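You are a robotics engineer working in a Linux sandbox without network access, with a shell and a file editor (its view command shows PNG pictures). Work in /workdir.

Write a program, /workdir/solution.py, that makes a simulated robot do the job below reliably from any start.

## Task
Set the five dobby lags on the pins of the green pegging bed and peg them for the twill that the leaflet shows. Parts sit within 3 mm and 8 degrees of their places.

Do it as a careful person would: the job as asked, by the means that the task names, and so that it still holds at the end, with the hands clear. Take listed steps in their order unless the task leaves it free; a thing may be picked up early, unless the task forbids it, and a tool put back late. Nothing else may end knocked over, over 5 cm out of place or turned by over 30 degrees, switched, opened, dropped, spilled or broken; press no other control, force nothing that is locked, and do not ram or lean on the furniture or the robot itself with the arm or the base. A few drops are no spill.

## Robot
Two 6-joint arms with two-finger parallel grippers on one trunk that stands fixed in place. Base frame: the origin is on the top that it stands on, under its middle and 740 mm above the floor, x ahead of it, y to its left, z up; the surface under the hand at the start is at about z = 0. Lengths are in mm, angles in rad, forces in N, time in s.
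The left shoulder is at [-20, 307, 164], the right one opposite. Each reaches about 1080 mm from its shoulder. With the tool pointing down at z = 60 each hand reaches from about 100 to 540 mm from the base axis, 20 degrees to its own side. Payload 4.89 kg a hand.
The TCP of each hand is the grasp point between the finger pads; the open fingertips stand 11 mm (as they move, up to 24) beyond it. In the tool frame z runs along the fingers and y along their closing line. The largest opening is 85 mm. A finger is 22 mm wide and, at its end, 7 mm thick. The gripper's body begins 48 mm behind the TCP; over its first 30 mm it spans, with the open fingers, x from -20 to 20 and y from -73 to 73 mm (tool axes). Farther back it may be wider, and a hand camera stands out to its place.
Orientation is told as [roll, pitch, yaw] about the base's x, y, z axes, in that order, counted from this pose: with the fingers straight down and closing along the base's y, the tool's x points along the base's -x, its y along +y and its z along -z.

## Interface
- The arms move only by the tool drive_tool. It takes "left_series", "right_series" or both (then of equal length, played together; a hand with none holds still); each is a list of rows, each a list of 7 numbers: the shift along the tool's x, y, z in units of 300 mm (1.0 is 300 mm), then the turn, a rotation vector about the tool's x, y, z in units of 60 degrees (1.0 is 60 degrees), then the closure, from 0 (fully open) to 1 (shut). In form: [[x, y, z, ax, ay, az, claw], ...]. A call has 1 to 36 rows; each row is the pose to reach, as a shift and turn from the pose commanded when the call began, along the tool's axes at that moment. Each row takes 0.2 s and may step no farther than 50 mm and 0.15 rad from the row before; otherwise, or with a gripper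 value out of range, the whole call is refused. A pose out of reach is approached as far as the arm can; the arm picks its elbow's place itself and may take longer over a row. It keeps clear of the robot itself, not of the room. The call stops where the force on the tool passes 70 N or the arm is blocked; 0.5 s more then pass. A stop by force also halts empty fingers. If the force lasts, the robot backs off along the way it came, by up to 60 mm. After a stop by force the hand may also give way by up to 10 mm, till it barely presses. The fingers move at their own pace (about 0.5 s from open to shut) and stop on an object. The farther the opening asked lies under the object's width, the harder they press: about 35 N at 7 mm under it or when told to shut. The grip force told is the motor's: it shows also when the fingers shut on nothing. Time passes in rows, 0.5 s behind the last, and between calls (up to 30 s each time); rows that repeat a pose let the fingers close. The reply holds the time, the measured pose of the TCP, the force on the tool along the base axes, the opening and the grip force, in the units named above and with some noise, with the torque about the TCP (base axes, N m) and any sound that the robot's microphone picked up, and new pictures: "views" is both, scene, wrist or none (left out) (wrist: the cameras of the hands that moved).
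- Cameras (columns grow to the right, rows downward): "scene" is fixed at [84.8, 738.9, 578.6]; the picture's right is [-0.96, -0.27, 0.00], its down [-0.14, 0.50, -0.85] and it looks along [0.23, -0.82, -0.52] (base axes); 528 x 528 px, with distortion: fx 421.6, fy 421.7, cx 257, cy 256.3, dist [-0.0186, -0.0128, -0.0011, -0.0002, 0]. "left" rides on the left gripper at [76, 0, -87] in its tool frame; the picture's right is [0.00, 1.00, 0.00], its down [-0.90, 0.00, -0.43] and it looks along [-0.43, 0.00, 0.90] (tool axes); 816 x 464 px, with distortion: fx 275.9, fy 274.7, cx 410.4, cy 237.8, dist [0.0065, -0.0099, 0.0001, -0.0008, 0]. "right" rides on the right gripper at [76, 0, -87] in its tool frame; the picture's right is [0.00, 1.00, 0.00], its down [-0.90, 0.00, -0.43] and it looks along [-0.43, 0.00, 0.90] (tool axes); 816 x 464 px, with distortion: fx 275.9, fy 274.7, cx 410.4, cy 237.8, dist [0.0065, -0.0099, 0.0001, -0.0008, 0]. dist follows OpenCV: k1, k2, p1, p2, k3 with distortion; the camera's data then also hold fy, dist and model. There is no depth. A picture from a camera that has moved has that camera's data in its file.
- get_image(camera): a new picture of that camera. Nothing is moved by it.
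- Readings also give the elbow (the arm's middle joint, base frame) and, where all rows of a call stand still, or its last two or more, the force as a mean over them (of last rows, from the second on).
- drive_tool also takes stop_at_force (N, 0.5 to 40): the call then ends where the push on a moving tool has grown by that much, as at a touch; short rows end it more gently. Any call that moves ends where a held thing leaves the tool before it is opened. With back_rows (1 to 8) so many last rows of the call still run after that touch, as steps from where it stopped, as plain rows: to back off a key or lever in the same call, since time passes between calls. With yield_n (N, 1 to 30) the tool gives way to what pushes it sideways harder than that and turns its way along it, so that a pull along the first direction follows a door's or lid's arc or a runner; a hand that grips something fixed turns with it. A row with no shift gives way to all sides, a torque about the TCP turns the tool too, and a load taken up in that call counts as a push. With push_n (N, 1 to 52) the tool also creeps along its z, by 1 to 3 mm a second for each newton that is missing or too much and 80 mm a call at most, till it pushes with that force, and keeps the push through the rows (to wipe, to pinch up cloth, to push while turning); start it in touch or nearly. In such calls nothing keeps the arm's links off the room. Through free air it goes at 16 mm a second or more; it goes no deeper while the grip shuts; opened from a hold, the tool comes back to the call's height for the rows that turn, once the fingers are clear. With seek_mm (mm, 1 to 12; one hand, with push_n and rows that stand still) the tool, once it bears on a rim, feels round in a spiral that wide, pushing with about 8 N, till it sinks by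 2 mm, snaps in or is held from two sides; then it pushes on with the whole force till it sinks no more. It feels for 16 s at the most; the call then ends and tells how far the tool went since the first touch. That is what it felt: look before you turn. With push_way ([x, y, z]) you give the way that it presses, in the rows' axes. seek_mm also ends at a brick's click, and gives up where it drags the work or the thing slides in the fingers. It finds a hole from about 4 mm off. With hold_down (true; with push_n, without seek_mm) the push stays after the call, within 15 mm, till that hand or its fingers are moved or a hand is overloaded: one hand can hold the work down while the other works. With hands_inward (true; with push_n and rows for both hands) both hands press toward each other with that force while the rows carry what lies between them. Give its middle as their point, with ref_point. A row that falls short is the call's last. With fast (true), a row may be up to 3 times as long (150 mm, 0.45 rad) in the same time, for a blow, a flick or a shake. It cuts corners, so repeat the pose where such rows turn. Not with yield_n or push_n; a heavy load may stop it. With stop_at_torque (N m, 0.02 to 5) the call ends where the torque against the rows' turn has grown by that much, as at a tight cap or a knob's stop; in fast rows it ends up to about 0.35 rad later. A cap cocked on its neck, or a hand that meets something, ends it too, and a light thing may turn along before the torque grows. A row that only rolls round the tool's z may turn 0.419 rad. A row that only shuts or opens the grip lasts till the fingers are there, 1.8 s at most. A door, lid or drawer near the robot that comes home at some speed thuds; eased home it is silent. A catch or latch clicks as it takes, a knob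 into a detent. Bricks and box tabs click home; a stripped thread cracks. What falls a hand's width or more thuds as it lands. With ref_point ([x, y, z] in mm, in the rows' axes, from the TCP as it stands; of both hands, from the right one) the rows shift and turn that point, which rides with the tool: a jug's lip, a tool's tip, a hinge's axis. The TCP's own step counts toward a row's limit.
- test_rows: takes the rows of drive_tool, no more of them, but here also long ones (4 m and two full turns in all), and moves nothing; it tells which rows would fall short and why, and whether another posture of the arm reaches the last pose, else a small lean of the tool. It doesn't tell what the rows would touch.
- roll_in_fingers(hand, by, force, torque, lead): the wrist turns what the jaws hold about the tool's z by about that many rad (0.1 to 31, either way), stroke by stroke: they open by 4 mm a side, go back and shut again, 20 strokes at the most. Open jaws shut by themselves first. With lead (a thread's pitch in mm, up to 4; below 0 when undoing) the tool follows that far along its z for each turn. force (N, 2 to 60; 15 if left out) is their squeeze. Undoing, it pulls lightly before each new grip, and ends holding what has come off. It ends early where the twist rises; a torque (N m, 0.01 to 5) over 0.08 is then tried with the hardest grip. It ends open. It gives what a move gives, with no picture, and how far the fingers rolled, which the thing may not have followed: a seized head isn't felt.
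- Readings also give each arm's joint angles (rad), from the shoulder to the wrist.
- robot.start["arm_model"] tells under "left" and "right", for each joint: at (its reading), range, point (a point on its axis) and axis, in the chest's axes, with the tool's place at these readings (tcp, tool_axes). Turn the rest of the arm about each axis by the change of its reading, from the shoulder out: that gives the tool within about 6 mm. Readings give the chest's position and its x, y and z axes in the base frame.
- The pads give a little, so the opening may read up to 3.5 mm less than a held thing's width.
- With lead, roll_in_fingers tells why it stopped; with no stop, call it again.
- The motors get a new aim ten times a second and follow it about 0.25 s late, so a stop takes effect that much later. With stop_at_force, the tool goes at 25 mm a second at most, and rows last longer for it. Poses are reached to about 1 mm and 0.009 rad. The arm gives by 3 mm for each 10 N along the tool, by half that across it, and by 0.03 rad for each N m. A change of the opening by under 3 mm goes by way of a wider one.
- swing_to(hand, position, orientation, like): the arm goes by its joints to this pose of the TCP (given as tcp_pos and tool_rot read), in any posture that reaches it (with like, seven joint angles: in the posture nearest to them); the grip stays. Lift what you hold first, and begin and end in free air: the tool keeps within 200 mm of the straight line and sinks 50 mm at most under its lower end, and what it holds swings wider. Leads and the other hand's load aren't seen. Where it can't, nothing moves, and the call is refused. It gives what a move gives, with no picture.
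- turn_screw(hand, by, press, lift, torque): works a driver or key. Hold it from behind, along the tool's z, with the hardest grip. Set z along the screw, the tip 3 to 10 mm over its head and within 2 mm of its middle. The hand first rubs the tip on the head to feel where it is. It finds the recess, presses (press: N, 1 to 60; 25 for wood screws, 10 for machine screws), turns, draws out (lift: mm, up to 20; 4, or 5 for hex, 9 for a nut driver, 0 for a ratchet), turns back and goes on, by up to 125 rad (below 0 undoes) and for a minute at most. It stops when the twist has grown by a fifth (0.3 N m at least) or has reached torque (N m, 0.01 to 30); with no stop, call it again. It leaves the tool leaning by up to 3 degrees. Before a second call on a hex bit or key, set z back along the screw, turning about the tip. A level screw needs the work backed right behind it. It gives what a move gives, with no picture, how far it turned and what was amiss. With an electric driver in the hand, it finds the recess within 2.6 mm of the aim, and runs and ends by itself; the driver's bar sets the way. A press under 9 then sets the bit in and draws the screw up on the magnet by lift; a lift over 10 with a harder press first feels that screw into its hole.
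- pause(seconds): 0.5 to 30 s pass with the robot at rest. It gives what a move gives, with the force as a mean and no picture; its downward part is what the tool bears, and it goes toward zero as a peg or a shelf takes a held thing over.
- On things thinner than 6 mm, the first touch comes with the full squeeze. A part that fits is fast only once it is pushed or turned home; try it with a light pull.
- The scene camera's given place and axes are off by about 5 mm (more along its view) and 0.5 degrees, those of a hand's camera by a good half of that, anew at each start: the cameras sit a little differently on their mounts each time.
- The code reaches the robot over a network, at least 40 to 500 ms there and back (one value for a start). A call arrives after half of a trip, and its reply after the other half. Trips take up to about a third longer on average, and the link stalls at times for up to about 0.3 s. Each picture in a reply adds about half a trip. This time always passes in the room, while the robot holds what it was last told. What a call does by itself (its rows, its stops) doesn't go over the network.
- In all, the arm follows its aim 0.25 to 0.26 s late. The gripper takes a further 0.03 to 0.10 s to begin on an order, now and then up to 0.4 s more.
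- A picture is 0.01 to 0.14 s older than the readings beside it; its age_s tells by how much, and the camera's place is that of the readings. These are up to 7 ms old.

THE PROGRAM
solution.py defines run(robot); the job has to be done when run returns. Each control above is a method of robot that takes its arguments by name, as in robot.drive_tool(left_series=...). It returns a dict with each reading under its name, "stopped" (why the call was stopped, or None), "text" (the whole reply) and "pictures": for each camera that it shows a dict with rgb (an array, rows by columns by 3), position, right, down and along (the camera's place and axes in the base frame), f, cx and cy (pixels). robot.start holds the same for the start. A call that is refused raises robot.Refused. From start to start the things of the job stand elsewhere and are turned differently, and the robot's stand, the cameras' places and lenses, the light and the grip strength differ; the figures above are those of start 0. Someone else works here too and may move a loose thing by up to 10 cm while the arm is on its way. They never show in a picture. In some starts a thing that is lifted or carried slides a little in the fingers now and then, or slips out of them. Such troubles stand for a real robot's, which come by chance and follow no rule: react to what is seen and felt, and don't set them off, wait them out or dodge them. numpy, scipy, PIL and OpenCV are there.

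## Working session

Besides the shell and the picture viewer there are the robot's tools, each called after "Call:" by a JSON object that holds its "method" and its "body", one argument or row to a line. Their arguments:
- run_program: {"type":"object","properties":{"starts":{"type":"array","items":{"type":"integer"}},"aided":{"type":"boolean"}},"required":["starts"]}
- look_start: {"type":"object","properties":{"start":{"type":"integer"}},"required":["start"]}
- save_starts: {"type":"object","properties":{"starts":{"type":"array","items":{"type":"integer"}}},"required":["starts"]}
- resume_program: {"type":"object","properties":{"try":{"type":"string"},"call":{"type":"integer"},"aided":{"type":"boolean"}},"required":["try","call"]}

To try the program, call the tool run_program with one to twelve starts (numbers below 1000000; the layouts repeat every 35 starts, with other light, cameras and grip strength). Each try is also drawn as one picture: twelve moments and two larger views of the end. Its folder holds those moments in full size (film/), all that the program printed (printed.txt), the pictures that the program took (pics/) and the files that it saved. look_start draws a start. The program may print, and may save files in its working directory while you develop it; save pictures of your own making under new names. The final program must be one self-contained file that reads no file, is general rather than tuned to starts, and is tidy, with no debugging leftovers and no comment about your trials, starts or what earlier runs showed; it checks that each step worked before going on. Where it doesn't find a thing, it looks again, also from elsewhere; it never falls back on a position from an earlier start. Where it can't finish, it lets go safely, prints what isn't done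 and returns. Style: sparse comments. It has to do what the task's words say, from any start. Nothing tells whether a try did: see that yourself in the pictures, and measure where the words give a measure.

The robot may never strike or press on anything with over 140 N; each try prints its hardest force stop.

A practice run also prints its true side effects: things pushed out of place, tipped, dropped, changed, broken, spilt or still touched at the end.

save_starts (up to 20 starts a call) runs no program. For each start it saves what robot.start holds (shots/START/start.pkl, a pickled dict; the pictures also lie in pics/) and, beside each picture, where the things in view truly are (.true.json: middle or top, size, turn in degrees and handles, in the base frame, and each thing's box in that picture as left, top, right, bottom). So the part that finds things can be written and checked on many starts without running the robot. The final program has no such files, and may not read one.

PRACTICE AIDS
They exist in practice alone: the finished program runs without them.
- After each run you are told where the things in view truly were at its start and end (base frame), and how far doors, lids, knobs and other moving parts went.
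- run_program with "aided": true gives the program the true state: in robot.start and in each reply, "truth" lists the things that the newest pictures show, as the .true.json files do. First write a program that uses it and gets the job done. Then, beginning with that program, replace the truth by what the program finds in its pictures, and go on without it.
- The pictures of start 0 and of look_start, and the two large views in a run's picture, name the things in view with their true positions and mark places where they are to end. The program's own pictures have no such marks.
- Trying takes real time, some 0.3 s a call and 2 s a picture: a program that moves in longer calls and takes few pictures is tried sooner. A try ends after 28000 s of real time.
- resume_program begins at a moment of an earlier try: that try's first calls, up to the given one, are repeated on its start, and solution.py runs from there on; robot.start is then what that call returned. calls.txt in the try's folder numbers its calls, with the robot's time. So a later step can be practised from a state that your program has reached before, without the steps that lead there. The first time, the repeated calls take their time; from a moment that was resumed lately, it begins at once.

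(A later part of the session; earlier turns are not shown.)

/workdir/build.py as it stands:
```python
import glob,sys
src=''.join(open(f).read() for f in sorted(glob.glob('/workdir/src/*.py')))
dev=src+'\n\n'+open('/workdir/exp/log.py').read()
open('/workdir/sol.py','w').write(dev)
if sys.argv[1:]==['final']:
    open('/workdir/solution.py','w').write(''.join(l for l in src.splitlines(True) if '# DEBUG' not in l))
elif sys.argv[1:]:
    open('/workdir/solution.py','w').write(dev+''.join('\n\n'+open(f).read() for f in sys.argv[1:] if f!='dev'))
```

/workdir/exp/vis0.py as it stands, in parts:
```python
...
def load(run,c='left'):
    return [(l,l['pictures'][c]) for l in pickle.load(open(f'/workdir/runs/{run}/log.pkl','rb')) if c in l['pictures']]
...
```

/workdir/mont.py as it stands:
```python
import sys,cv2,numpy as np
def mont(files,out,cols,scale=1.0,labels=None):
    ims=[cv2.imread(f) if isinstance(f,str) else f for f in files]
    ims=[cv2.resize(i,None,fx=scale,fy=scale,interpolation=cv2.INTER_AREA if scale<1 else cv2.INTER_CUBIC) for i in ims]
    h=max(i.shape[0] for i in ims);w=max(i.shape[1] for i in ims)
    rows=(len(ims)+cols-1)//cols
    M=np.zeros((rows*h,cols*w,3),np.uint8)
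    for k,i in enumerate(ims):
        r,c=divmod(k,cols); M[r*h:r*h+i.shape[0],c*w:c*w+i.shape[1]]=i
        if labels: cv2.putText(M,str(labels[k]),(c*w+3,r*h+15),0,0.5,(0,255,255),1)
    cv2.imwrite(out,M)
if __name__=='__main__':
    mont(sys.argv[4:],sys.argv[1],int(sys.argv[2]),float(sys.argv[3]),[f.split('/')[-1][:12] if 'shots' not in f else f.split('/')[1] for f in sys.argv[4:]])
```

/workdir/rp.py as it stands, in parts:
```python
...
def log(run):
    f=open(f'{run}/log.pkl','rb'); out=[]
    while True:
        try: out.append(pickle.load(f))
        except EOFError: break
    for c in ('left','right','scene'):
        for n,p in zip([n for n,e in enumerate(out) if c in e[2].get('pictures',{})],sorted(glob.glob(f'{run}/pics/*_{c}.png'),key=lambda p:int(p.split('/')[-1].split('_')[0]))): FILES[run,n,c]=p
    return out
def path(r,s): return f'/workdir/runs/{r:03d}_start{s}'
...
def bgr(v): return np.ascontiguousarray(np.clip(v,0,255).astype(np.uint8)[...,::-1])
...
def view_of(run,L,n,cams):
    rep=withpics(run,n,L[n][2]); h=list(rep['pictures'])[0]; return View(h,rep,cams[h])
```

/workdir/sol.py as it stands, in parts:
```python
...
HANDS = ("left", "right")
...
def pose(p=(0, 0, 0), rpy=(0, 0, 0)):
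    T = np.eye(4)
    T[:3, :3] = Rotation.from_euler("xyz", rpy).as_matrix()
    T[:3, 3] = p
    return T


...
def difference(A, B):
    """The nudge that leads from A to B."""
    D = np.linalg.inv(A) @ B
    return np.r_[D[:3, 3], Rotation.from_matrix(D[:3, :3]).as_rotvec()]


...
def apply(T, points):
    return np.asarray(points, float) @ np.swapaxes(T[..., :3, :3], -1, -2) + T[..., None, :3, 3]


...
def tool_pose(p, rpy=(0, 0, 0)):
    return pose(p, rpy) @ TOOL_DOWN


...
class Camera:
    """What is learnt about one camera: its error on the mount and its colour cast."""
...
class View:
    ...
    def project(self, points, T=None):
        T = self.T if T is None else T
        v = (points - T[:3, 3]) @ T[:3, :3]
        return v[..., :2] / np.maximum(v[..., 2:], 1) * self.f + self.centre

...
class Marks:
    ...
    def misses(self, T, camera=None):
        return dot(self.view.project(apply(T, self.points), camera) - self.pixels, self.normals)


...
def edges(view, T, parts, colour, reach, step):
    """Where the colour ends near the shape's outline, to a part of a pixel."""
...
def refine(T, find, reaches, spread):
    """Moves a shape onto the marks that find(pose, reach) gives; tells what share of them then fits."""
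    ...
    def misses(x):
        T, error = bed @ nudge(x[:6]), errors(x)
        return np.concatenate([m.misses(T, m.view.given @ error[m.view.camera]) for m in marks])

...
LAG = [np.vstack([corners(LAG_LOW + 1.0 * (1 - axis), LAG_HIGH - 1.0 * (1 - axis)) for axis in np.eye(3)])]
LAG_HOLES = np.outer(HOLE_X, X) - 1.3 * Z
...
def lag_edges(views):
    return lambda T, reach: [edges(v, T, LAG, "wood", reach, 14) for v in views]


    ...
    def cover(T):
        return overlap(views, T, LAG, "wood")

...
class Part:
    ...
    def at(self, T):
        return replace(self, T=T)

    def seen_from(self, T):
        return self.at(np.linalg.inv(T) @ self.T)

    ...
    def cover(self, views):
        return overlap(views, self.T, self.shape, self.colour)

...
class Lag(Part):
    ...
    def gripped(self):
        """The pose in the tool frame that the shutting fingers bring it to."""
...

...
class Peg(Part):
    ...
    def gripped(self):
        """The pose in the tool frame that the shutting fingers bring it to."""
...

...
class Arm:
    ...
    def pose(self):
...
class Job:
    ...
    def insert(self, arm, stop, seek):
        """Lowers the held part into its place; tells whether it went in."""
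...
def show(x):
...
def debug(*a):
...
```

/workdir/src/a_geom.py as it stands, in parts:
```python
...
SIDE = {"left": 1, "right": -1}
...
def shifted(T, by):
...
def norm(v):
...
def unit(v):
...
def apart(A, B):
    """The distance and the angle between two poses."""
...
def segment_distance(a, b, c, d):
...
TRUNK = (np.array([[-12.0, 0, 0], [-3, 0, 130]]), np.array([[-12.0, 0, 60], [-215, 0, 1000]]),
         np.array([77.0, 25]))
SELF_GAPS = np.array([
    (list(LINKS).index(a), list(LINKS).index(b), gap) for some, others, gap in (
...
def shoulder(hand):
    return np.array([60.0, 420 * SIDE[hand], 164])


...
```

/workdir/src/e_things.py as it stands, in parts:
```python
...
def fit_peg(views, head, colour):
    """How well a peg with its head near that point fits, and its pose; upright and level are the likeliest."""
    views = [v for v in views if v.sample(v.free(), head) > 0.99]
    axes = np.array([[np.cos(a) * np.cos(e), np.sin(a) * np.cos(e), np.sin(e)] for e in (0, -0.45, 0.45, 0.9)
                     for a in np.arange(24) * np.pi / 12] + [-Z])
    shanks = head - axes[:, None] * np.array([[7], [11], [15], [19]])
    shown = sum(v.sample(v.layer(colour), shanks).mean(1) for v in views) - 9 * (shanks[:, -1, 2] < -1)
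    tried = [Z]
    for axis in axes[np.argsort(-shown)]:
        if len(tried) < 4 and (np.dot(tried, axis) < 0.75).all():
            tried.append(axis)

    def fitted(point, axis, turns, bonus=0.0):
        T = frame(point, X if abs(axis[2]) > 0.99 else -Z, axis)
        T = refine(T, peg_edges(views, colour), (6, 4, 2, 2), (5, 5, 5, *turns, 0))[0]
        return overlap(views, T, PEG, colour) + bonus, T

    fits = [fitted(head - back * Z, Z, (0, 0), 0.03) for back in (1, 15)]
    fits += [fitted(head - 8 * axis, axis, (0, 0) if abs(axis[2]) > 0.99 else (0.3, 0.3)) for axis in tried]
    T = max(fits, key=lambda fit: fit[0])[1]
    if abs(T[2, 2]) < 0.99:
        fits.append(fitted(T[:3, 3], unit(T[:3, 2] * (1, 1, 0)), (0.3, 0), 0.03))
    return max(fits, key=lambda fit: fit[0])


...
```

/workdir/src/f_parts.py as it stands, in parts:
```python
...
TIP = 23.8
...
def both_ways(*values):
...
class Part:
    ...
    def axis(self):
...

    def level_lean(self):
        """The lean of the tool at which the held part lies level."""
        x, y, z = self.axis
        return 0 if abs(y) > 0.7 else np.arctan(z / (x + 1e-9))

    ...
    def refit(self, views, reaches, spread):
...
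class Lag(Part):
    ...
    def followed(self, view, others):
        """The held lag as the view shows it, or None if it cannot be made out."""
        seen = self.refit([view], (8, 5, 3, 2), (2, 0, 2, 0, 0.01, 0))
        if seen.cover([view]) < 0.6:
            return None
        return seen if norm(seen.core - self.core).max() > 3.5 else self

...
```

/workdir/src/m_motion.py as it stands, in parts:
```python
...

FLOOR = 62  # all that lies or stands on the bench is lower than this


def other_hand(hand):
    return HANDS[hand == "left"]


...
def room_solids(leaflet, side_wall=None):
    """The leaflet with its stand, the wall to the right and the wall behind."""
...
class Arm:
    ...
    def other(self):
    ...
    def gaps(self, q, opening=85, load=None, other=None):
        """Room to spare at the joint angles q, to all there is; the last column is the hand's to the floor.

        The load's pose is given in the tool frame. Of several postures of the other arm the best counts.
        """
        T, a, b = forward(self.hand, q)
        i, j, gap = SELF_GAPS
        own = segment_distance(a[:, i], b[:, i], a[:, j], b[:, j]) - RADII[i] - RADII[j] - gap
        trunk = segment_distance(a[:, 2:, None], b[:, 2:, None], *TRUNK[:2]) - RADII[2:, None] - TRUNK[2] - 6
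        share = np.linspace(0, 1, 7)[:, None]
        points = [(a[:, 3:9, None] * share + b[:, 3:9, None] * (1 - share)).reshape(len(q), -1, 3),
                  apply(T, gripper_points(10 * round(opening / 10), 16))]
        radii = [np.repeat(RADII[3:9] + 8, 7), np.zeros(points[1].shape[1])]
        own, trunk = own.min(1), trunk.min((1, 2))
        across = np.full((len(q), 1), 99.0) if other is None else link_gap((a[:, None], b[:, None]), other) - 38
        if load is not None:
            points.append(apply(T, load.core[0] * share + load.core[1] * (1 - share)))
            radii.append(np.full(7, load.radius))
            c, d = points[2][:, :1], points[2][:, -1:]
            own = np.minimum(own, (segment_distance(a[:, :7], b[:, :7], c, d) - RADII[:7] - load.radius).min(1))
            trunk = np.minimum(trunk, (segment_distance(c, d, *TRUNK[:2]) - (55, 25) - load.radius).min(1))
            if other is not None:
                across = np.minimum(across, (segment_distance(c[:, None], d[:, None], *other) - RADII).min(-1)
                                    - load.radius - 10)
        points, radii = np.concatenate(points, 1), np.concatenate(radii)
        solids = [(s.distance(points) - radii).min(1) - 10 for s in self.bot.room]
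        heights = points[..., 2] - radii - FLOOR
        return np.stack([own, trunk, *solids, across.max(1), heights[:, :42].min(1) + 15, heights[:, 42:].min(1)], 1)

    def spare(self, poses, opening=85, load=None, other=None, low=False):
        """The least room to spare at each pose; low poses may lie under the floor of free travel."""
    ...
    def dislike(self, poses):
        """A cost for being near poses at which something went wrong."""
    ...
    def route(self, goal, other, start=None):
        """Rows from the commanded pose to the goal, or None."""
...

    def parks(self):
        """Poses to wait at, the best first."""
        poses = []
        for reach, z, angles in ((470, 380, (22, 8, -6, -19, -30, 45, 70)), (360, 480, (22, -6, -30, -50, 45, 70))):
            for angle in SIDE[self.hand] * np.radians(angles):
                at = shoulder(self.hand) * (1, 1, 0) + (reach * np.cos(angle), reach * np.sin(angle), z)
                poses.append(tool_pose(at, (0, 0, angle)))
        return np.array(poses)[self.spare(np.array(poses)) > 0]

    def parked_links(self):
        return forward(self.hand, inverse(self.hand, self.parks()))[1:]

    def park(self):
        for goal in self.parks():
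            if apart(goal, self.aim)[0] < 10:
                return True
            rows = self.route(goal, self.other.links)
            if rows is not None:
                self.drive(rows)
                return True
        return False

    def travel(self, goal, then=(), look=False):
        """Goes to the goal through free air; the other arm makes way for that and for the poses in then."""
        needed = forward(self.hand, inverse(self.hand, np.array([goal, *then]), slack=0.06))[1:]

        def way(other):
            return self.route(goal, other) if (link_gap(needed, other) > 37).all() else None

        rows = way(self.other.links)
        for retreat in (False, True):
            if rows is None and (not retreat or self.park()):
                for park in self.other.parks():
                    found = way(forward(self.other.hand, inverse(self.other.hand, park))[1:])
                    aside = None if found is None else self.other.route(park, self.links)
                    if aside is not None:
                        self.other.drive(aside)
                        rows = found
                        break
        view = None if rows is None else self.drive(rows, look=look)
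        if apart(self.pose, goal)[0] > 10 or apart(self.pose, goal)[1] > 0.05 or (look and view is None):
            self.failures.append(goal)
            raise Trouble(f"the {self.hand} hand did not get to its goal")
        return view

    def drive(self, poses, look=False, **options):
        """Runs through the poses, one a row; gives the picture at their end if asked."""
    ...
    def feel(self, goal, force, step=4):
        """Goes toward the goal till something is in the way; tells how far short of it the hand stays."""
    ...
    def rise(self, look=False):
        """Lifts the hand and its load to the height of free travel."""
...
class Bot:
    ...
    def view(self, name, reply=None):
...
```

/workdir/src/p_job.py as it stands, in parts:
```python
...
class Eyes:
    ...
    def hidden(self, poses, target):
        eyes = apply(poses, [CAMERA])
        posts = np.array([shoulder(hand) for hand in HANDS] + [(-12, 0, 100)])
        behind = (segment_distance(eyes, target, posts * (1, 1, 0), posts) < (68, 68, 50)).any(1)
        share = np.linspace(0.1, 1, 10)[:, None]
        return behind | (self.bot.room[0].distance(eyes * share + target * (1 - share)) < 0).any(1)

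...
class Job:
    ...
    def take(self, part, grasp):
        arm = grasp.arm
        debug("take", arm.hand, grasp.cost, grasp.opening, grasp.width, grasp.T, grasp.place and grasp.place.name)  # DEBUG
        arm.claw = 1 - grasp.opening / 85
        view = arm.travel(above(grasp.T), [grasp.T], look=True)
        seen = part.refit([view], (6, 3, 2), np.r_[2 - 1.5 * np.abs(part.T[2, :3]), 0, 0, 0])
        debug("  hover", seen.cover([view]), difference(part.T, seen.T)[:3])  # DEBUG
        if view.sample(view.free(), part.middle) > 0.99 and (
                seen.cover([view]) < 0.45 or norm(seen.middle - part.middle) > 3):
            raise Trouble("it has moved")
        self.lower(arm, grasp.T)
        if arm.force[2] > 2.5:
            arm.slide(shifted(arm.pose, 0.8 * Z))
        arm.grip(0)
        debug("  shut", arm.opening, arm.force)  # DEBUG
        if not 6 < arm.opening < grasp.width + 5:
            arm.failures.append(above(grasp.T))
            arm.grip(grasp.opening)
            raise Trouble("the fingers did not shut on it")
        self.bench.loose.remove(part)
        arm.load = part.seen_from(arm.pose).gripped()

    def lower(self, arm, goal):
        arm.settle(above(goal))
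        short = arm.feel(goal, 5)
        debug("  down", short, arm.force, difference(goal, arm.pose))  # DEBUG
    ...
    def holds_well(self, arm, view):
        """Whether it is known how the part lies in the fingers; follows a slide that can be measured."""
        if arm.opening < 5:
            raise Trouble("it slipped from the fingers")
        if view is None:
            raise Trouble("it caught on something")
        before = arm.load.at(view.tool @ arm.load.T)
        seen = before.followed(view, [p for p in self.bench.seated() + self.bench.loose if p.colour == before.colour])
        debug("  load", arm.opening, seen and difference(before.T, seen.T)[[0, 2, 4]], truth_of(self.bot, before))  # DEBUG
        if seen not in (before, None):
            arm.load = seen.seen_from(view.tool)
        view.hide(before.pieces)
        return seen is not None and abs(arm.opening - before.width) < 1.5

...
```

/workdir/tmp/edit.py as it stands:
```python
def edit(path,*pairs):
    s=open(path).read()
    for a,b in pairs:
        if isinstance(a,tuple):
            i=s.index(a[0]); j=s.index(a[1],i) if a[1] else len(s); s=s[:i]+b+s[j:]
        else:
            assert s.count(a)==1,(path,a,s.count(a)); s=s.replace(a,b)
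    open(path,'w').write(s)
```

View /workdir/tmp/m.png

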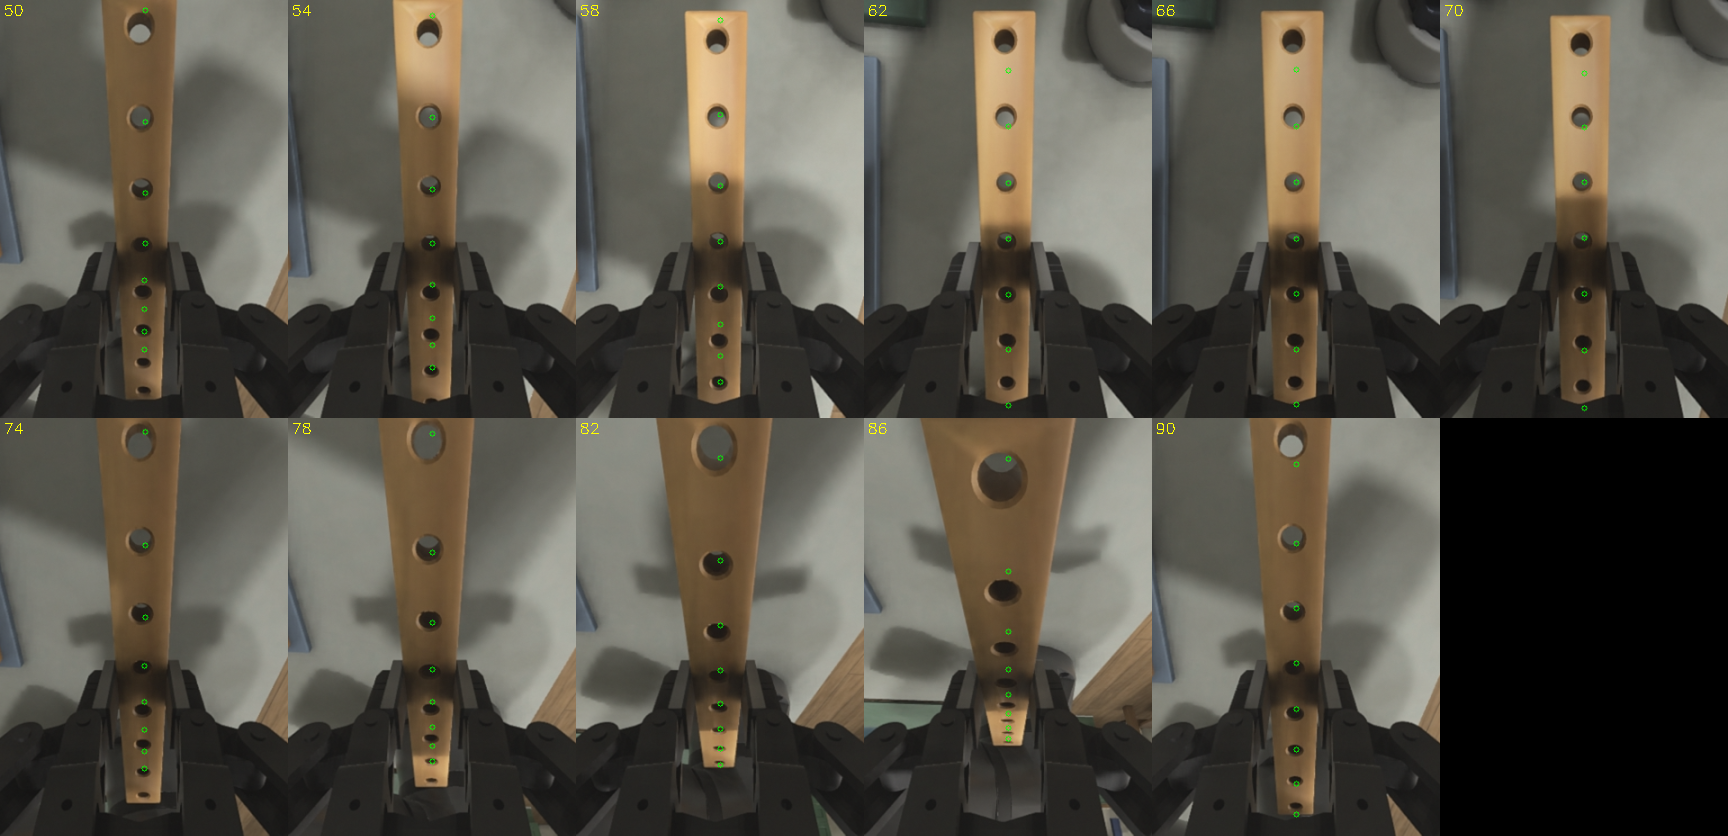

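```bash
cd /workdir && cat > tmp/r14.py <<'E'
import sys,time; sys.path.insert(0,'/workdir')
from rp import *
np.set_printoptions(suppress=True,linewidth=200,precision=2)
run=path(18,19); L=log(run); cams={h:Camera() for h in HANDS}
ns=[n for n,e in enumerate(L) if n>45 and e[2].get('pictures')]
g=tool_pose((103,202,29.8),(0,0,np.radians(96))); held=Lag('wood',pose((103,202,16),(0,0,np.radians(96)))).seen_from(g).gripped()
ims=[]
for n in ns:
    v=view_of(run,L,n,cams); self=held.at(v.tool@held.T); t0=time.time()
    t=[t for t in L[n][2]['truth'] if 'lag' in t['name'] and t['centre'][2]>40][0]
    out=[]
    for a in np.arange(-0.6,0.61,0.2):
        P=v.tool@pose((0,0,19),(0,a,0))@pose((0,0,-19))@np.linalg.inv(v.tool)
        T,f=refine(P@self.T,lag_edges([v]),(10,6,3,2),(2,1,2,0,0.1,0.01))
        out.append((f,self.at(T).cover([v]),T))
    b=max(out,key=lambda o:o[0]+o[1])
    print(n,np.array([o[0] for o in out]),np.array([o[1] for o in out]),show(difference(self.T,b[2])),'err',self.at(b[2]).middle-t['centre'],'tilt %.1f'%np.degrees(np.arccos(b[2][2,2])),t['tilt'],'%.1fs'%(time.time()-t0))
    im=bgr(v.raw); 
    for p in v.project(apply(b[2],LAG_HOLES)): cv2.circle(im,tuple(p.astype(int)),3,(0,255,0))
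    m=edges(v,b[2],LAG,'wood',3,14)
    for p,e in zip(m.pixels,m.misses(b[2])): cv2.circle(im,tuple(p.astype(int)),2,(0,255,0) if abs(e)<1.2 else (0,0,255),-1)
    ims.append(im[:,250:570])
mont(ims,'tmp/m.png',6,0.9,ns)
E
python3 tmp/r14.py
```

```text
50 [0.88 0.39 0.9  0.9  0.87 0.9  0.63] [0.91 0.77 0.91 0.91 0.91 0.91 0.87] [-1.0 -1.6 1.3 -0.03 -0.7 0.29] err [ 1.67 -2.79  1.61] tilt 0.5 1 0.1s
54 [0.91 0.91 0.88 0.91 0.91 0.88 0.56] [0.92 0.92 0.92 0.92 0.92 0.92 0.85] [-2.2 -1.5 1.4 -0.04 -4.8 0.21] err [ 1.62 -2.65  1.57] tilt 0.9 0 0.1s
58 [0.93 0.93 0.92 0.92 0.92 0.9  0.08] [0.92 0.92 0.92 0.92 0.92 0.92 0.53] [-0.03 -1.4 2.0 -0.06 -10.7 0.28] err [0.94 0.66 1.71] tilt 0.8 0 0.1s
62 [0.93 0.91 0.93 0.93 0.92 0.88 0.08] [0.93 0.9  0.93 0.93 0.93 0.92 0.55] [0.45 -1.3 1.7 -0.03 -10.3 0.27] err [0.78 0.38 0.79] tilt 10.0 9 0.1s
66 [0.9  0.93 0.93 0.93 0.9  0.88 0.09] [0.93 0.93 0.93 0.93 0.93 0.92 0.62] [0.15 -1.5 2.2 -0.06 -10.7 0.31] err [1.05 1.2  1.47] tilt 10.0 10 0.1s
70 [0.92 0.93 0.93 0.93 0.93 0.85 0.07] [0.92 0.92 0.92 0.92 0.92 0.92 0.51] [-0.34 -1.3 2.0 -0.06 -12.6 0.32] err [1.76 0.03 1.32] tilt 1.8 1 0.1s
74 [0.9  0.19 0.9  0.89 0.89 0.89 0.68] [0.92 0.76 0.92 0.92 0.92 0.92 0.91] [-0.8 -1.6 2.5 -0.02 5.4 0.22] err [ 2.13 -3.34  0.96] tilt 0.3 1 0.1s
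78 [0.08 0.11 0.89 0.89 0.89 0.88 0.88] [0.74 0.74 0.91 0.91 0.91 0.91 0.91] [-0.47 -1.4 2.6 -0.01 11.4 0.14] err [ 2.11 -4.02  1.16] tilt 0.3 1 0.1s
82 [0.03 0.05 0.88 0.88 0.88 0.88 0.87] [0.68 0.7  0.92 0.92 0.92 0.92 0.92] [1.7 -1.5 1.8 -0.01 19.4 -0.05] err [ 1.04 -2.22  0.25] tilt 0.9 2 0.1s
86 [0.03 0.   0.   0.17 0.84 0.84 0.8 ] [0.64 0.62 0.7  0.82 0.94 0.94 0.94] [3.2 -1.3 1.7 0.04 28.7 0.22] err [ 1.81 -2.45 -0.03] tilt 0.2 1 0.1s
90 [0.9  0.25 0.9  0.9  0.85 0.79 0.48] [0.91 0.77 0.91 0.91 0.91 0.9  0.88] [-2.7 -1.4 4.2 -0.10 2.4 0.32] err [ 2.17 -3.86  1.02] tilt 2.4 2 0.1s
```

View /workdir/tmp/m.png

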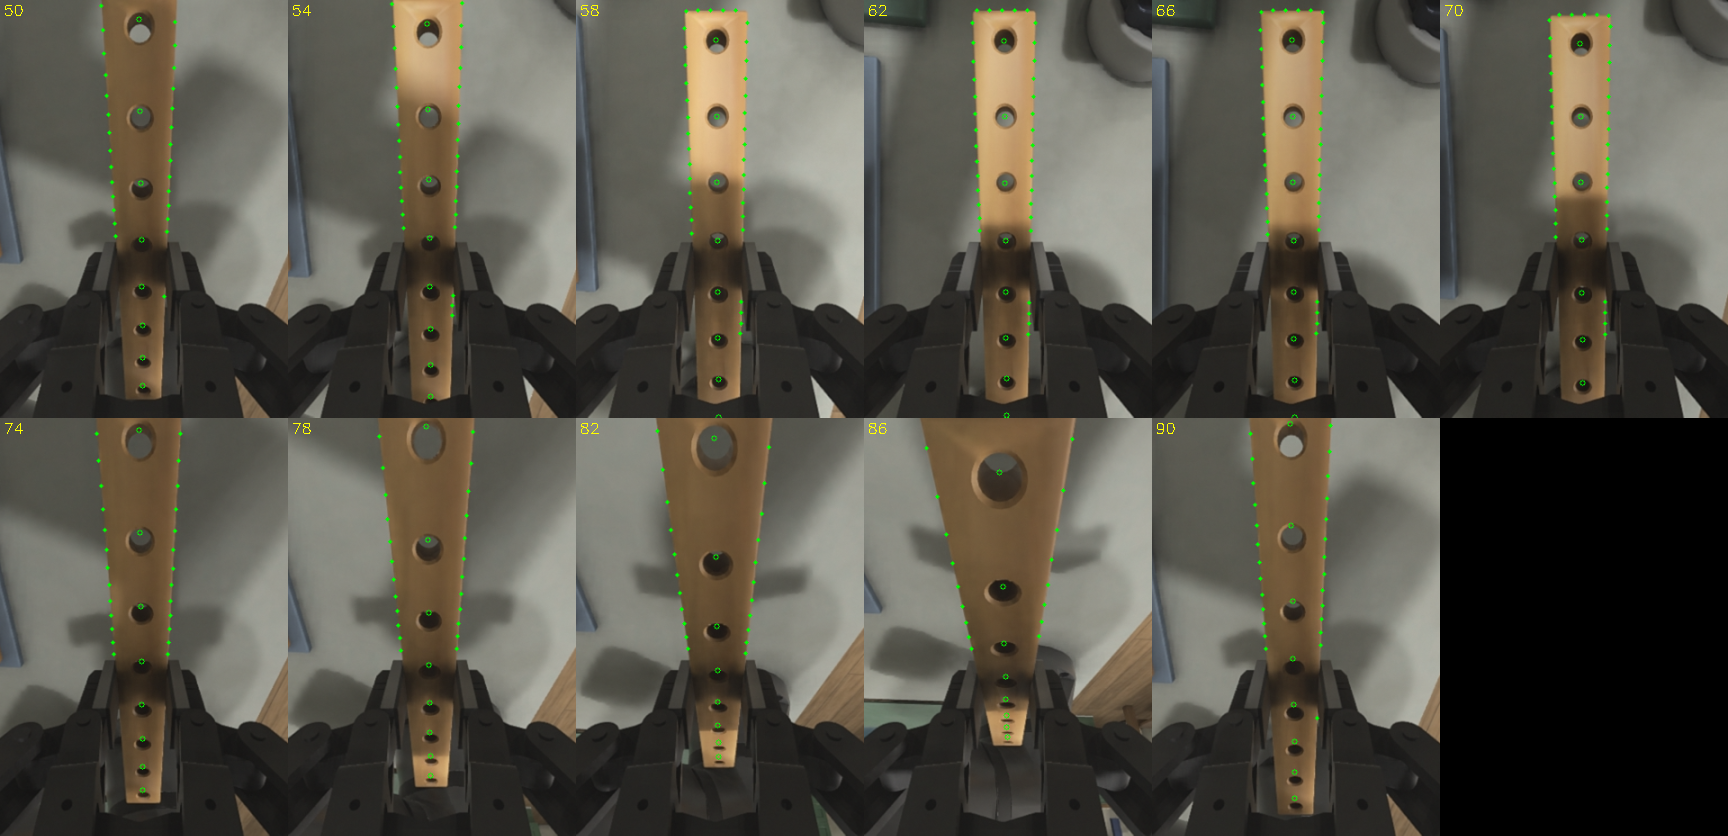

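```bash
cd /workdir && python3 - <<'E'
import sys; sys.path.insert(0,'tmp')
from edit import edit
edit('src/a_geom.py',
("""SELF_GAPS = np.array([""","""POSTS, POST_RADII = np.array([(60.0, 420, 0), (60, -420, 0), (-12, 0, 0)]), np.array([100, 100, 58])
SELF_GAPS = np.array(["""),
("""    return np.array([60.0, 420 * SIDE[hand], 164])""","""    return POSTS[HANDS.index(hand)] + 164 * Z"""))
edit('src/f_parts.py',
("""        seen = self.refit([view], (8, 5, 3, 2), (2, 0, 2, 0, 0.01, 0))
        if seen.cover""","""        pads = view.tool @ pose((0, 0, TIP - 5))
        T, fits = max((refine(pads @ pose(rpy=(0, pitch, 0)) @ np.linalg.inv(pads) @ self.T, lag_edges([view]),
                              (10, 6, 3, 2), (2, 1, 2, 0, 0.1, 0.01)) for pitch in both_ways(0.25, 0.5)),
                      key=lambda fit: fit[1])
        debug("  pitch", fits, difference(self.T, T))  # DEBUG
        seen = self.at(T) if fits > 0.6 and apart(T, self.T)[1] > 0.08 else self
        seen = seen.refit([view], (8, 5, 3, 2), (2, 0, 2, 0, 0.01, 0))
        if seen.cover"""),
("""    def level_lean(self):""","""    def way_out(self):
        \"\"\"The shift that takes it out from under the rims of the robot's feet.\"\"\"
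        offsets = (np.linspace(*self.core, 40)[:, None] - POSTS) * (1, 1, 0)
        depth = POST_RADII + self.radius - norm(offsets)
        k = np.unravel_index(depth.argmax(), depth.shape)
        return unit(offsets[k]) * max(depth[k], 0)

    def level_lean(self):"""))
edit('src/m_motion.py',
("""            trunk = np.minimum(trunk, (segment_distance(c, d, *TRUNK[:2]) - (55, 25) - load.radius).min(1))
""","""            posts = np.c_[segment_distance(c, d, POSTS, POSTS + 100 * Z) - POST_RADII,
                          segment_distance(c, d, *TRUNK[:2]) - 25]
            trunk = np.minimum(trunk, posts.min(1) - load.radius)
"""),
(("    def parks(self):","    def parked_links"),'''    def parks(self):
        """Poses to wait at, the best first."""
        poses = np.array([tool_pose(shoulder(self.hand) * (1, 1, 0) + (reach * np.cos(a), reach * np.sin(a), z),
                                    (0, 0, a)) for reach, z, angles in PARKS
                          for a in SIDE[self.hand] * np.radians(angles)])
        return poses[(self.spare(poses) > 0) & (self.dislike(poses) < 2)][:12]

'''),
("""FLOOR = 62  # all that lies or stands on the bench is lower than this
""","""FLOOR = 62  # all that lies or stands on the bench is lower than this
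PARKS = ((470, 380, (22, 8, -6, -19, -30, 45, 70)), (400, 340, (22, 8, -6, -19, -30)),
         (360, 480, (22, -6, -30, -50, 45, 70)), (340, 340, (22, -6, -30, -50, 45, 70)))
"""),
(("    def park(self):","    def travel"),'''    def go_to_park(self, goal):
        if apart(goal, self.aim)[0] > 10:
            rows = self.route(goal, self.other.links)
            if rows is None:
                return False
            self.drive(rows)
        if self.bot.reply["stopped"] and apart(goal, self.pose)[0] > 10:
            self.failures.append(goal)
        return apart(goal, self.pose)[0] < 15

    def park(self):
        return any(self.go_to_park(goal) for goal in self.parks())

'''),
("""                    aside = None if found is None else self.other.route(park, self.links)
                    if aside is not None:
                        self.other.drive(aside)
                        rows = found
""","""                    if found is not None and self.other.go_to_park(park):
                        rows = found
"""))
edit('src/p_job.py',
("""        arm.load = part.seen_from(arm.pose).gripped()
""","""        arm.load = part.seen_from(arm.pose).gripped()
        if part.way_out().any():
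            debug("OUT", part.way_out())  # DEBUG
            arm.feel(shifted(arm.aim, part.way_out() + 1.5 * Z), 8)
"""),
("""            arm.load = seen.seen_from(view.tool)
""","""            arm.load = seen.seen_from(view.tool).gripped()
            arm.rise()
"""),
("""        posts = np.array([shoulder(hand) for hand in HANDS] + [(-12, 0, 100)])
        behind = (segment_distance(eyes, target, posts * (1, 1, 0), posts) < (68, 68, 50)).any(1)
""","""        behind = (segment_distance(eyes, target, POSTS, POSTS + np.outer((164, 164, 100), Z)) < (68, 68, 50)).any(1)
"""))
edit('src/e_things.py',
("""    fits += [fitted(head - 8 * axis, axis, (0, 0) if abs(axis[2]) > 0.99 else (0.3, 0.3)) for axis in tried]
""","""    fits += [fitted(head - 8 * axis, axis, (0, 0) if abs(axis[2]) > 0.99 else (0.3, 0.3)) for axis in tried]
    if max(score for score, _ in fits) < 0.85:
        fits += [fitted(head + up * Z, -Z, (0, 0)) for up in (-6, 2, 15)]
"""))
E
python3 build.py && python3 - <<'E'
from rp import *
np.set_printoptions(suppress=True,linewidth=200,precision=0)
r=pickle.load(open('shots/25/start.pkl','rb'))
class R: start=r
for lx,ly,w in ((429,78,-583),(437,-2,-682),(470,0,-600),(500,0,-700),(547,-38,-720)):
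    bot=Bot(R); bot.room=room_solids(pose((lx,ly,0)),w)
    for h in HANDS: print(lx,h,[tuple(T[:3,3].round().astype(int).tolist()) for T in bot.arms[h].parks()])
E
```

```text
429 left [(467, 185, 380), (392, 752, 380), (221, 862, 380), (431, 570, 340), (456, 476, 340), (458, 378, 340), (438, 290, 340), (406, 220, 340), (291, 144, 480), (315, 675, 480), (183, 758, 480), (375, 547, 340)]
429 right [(467, -185, 380), (458, -378, 340), (438, -290, 340), (406, -220, 340), (291, -144, 480), (398, -384, 340), (354, -250, 340), (279, -160, 340)]
437 left [(467, 185, 380), (392, 752, 380), (221, 862, 380), (431, 570, 340), (456, 476, 340), (458, 378, 340), (438, 290, 340), (406, 220, 340), (291, 144, 480), (315, 675, 480), (183, 758, 480), (375, 547, 340)]
437 right [(467, -185, 380), (431, -570, 340), (456, -476, 340), (458, -378, 340), (438, -290, 340), (406, -220, 340), (291, -144, 480), (375, -547, 340), (398, -384, 340), (354, -250, 340), (279, -160, 340)]
470 left [(496, 596, 380), (504, 267, 380), (467, 185, 380), (392, 752, 380), (221, 862, 380), (431, 570, 340), (456, 476, 340), (458, 378, 340), (438, 290, 340), (406, 220, 340), (372, 240, 480), (291, 144, 480)]
470 right [(504, -267, 380), (467, -185, 380), (458, -378, 340), (438, -290, 340), (406, -220, 340), (372, -240, 480), (291, -144, 480), (398, -384, 340), (354, -250, 340), (279, -160, 340)]
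500 left [(496, 596, 380), (525, 485, 380), (527, 371, 380), (504, 267, 380), (467, 185, 380), (392, 752, 380), (221, 862, 380), (431, 570, 340), (456, 476, 340), (458, 378, 340), (438, 290, 340), (406, 220, 340)]
500 right [(525, -485, 380), (527, -371, 380), (504, -267, 380), (467, -185, 380), (431, -570, 340), (456, -476, 340), (458, -378, 340), (438, -290, 340), (406, -220, 340), (394, -555, 480), (372, -240, 480), (291, -144, 480)]
547 left [(496, 596, 380), (525, 485, 380), (527, 371, 380), (504, 267, 380), (467, 185, 380), (392, 752, 380), (221, 862, 380), (431, 570, 340), (456, 476, 340), (458, 378, 340), (438, 290, 340), (406, 220, 340)]
547 right [(496, -596, 380), (525, -485, 380), (527, -371, 380), (504, -267, 380), (467, -185, 380), (431, -570, 340), (456, -476, 340), (458, -378, 340), (438, -290, 340), (406, -220, 340), (394, -555, 480), (418, -382, 480)]
```

```bash
cd /workdir && python3 - <<'E'
import sys; sys.path.insert(0,'tmp')
from edit import edit
edit('src/m_motion.py',
(("PARKS = ","\n\ndef other_hand"),"""PARKS = [(angle, (470, 380), (400, 340), (340, 340)) for angle in (22, 8, -6, -19, -30, 45, 70)] + [
    (angle, (360, 480), (340, 420), (320, 340)) for angle in (22, -6, -30, -50, 45, 70)]
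"""),
(("    def parks(self):","    def parked_links"),'''    def parks(self):
        """Poses to wait at, the best first: in each direction the first that there is room for."""
        poses = np.array([pose(shoulder(self.hand) * (1, 1, 0), (0, 0, SIDE[self.hand] * np.radians(angle)))
                          @ tool_pose((reach, 0, z)) for angle, *rings in PARKS for reach, z in rings])
        ok = ((self.spare(poses) > 0) & (self.dislike(poses) < 2)).reshape(len(PARKS), -1)
        return poses[(ok & (ok.cumsum(1) == 1)).ravel()]

'''))
E
python3 build.py && python3 - <<'E'
from rp import *
import time
np.set_printoptions(suppress=True,linewidth=200,precision=0)
r=pickle.load(open('shots/25/start.pkl','rb'))
class R: start=r
for lx,ly,w in ((429,78,-583),(470,0,-600),(547,-38,-720)):
    bot=Bot(R); bot.room=room_solids(pose((lx,ly,0)),w)
    for h in HANDS: t=time.time(); print(lx,h,[tuple(T[:3,3].round().astype(int).tolist()) for T in bot.arms[h].parks()],round(time.time()-t,3))
import os
for r in sorted(glob.glob('runs/01[234]*/world.pkl')):
    W=pickle.load(open(r,'rb')); print(r[14:-10],W['leaflet'][:2,3].round(),end='; ')
E
```

```text
429 left [(431, 570, 340), (456, 476, 340), (458, 378, 340), (438, 290, 340), (467, 185, 380), (392, 752, 380), (221, 862, 380), (357, 540, 340), (378, 387, 340), (337, 260, 340), (291, 144, 480), (315, 675, 480), (183, 758, 480)] 0.015
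429 right [(458, -378, 340), (438, -290, 340), (467, -185, 380), (378, -387, 340), (337, -260, 340), (291, -144, 480)] 0.013
470 left [(496, 596, 380), (456, 476, 340), (458, 378, 340), (504, 267, 380), (467, 185, 380), (392, 752, 380), (221, 862, 380), (375, 547, 420), (378, 387, 340), (372, 240, 480), (291, 144, 480), (315, 675, 480), (183, 758, 480)] 0.013
470 right [(397, -467, 340), (458, -378, 340), (504, -267, 380), (467, -185, 380), (378, -387, 340), (372, -240, 480), (291, -144, 480)] 0.013
547 left [(496, 596, 380), (525, 485, 380), (527, 371, 380), (504, 267, 380), (467, 185, 380), (392, 752, 380), (221, 862, 380), (394, 555, 480), (418, 382, 480), (372, 240, 480), (291, 144, 480), (315, 675, 480), (183, 758, 480)] 0.013
547 right [(496, -596, 380), (525, -485, 380), (527, -371, 380), (504, -267, 380), (467, -185, 380), (394, -555, 480), (418, -382, 480), (372, -240, 480), (291, -144, 480)] 0.013
104 [538. 123.]; 106 [535. -91.]; 107 [ 539. -110.]; 109 [ 541. -116.]; 112 [546. 109.]; 114 [547. -31.]; 115 [541.   2.]; 117 [544. -44.]; 118 [491.  25.]; 119 [547. -38.]; 121 [544. -48.]; 124 [534. -78.]; 104 [539. 123.]; 112 [546. 109.]; 124 [534. -79.]; 146 [522.  18.]; 165 [430.  76.]; 170 [437.  -2.]; 
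```

```bash
cd /workdir && ls && wc -l src/*.py && cat build.py && ls runs | tail -5
```

```text
build.py
data.py
exp
mont.py
odd.py
pics
rp.py
runs
shots
sol.py
solution.py
src
start0
summ.py
tmp
  229 src/a_geom.py
  336 src/b_view.py
   82 src/c_leaflet.py
   53 src/d_bed.py
  203 src/e_things.py
  225 src/f_parts.py
  316 src/m_motion.py
  253 src/n_plan.py
  427 src/p_job.py
 2124 total
import glob,sys
src=''.join(open(f).read() for f in sorted(glob.glob('/workdir/src/*.py')))
dev=src+'\n\n'+open('/workdir/exp/log.py').read()
open('/workdir/sol.py','w').write(dev)
if sys.argv[1:]==['final']:
    open('/workdir/solution.py','w').write(''.join(l for l in src.splitlines(True) if '# DEBUG' not in l))
elif sys.argv[1:]:
    open('/workdir/solution.py','w').write(dev+''.join('\n\n'+open(f).read() for f in sys.argv[1:] if f!='dev'))
014_start170
015_start165
016_start170
017_start170
018_start19
```

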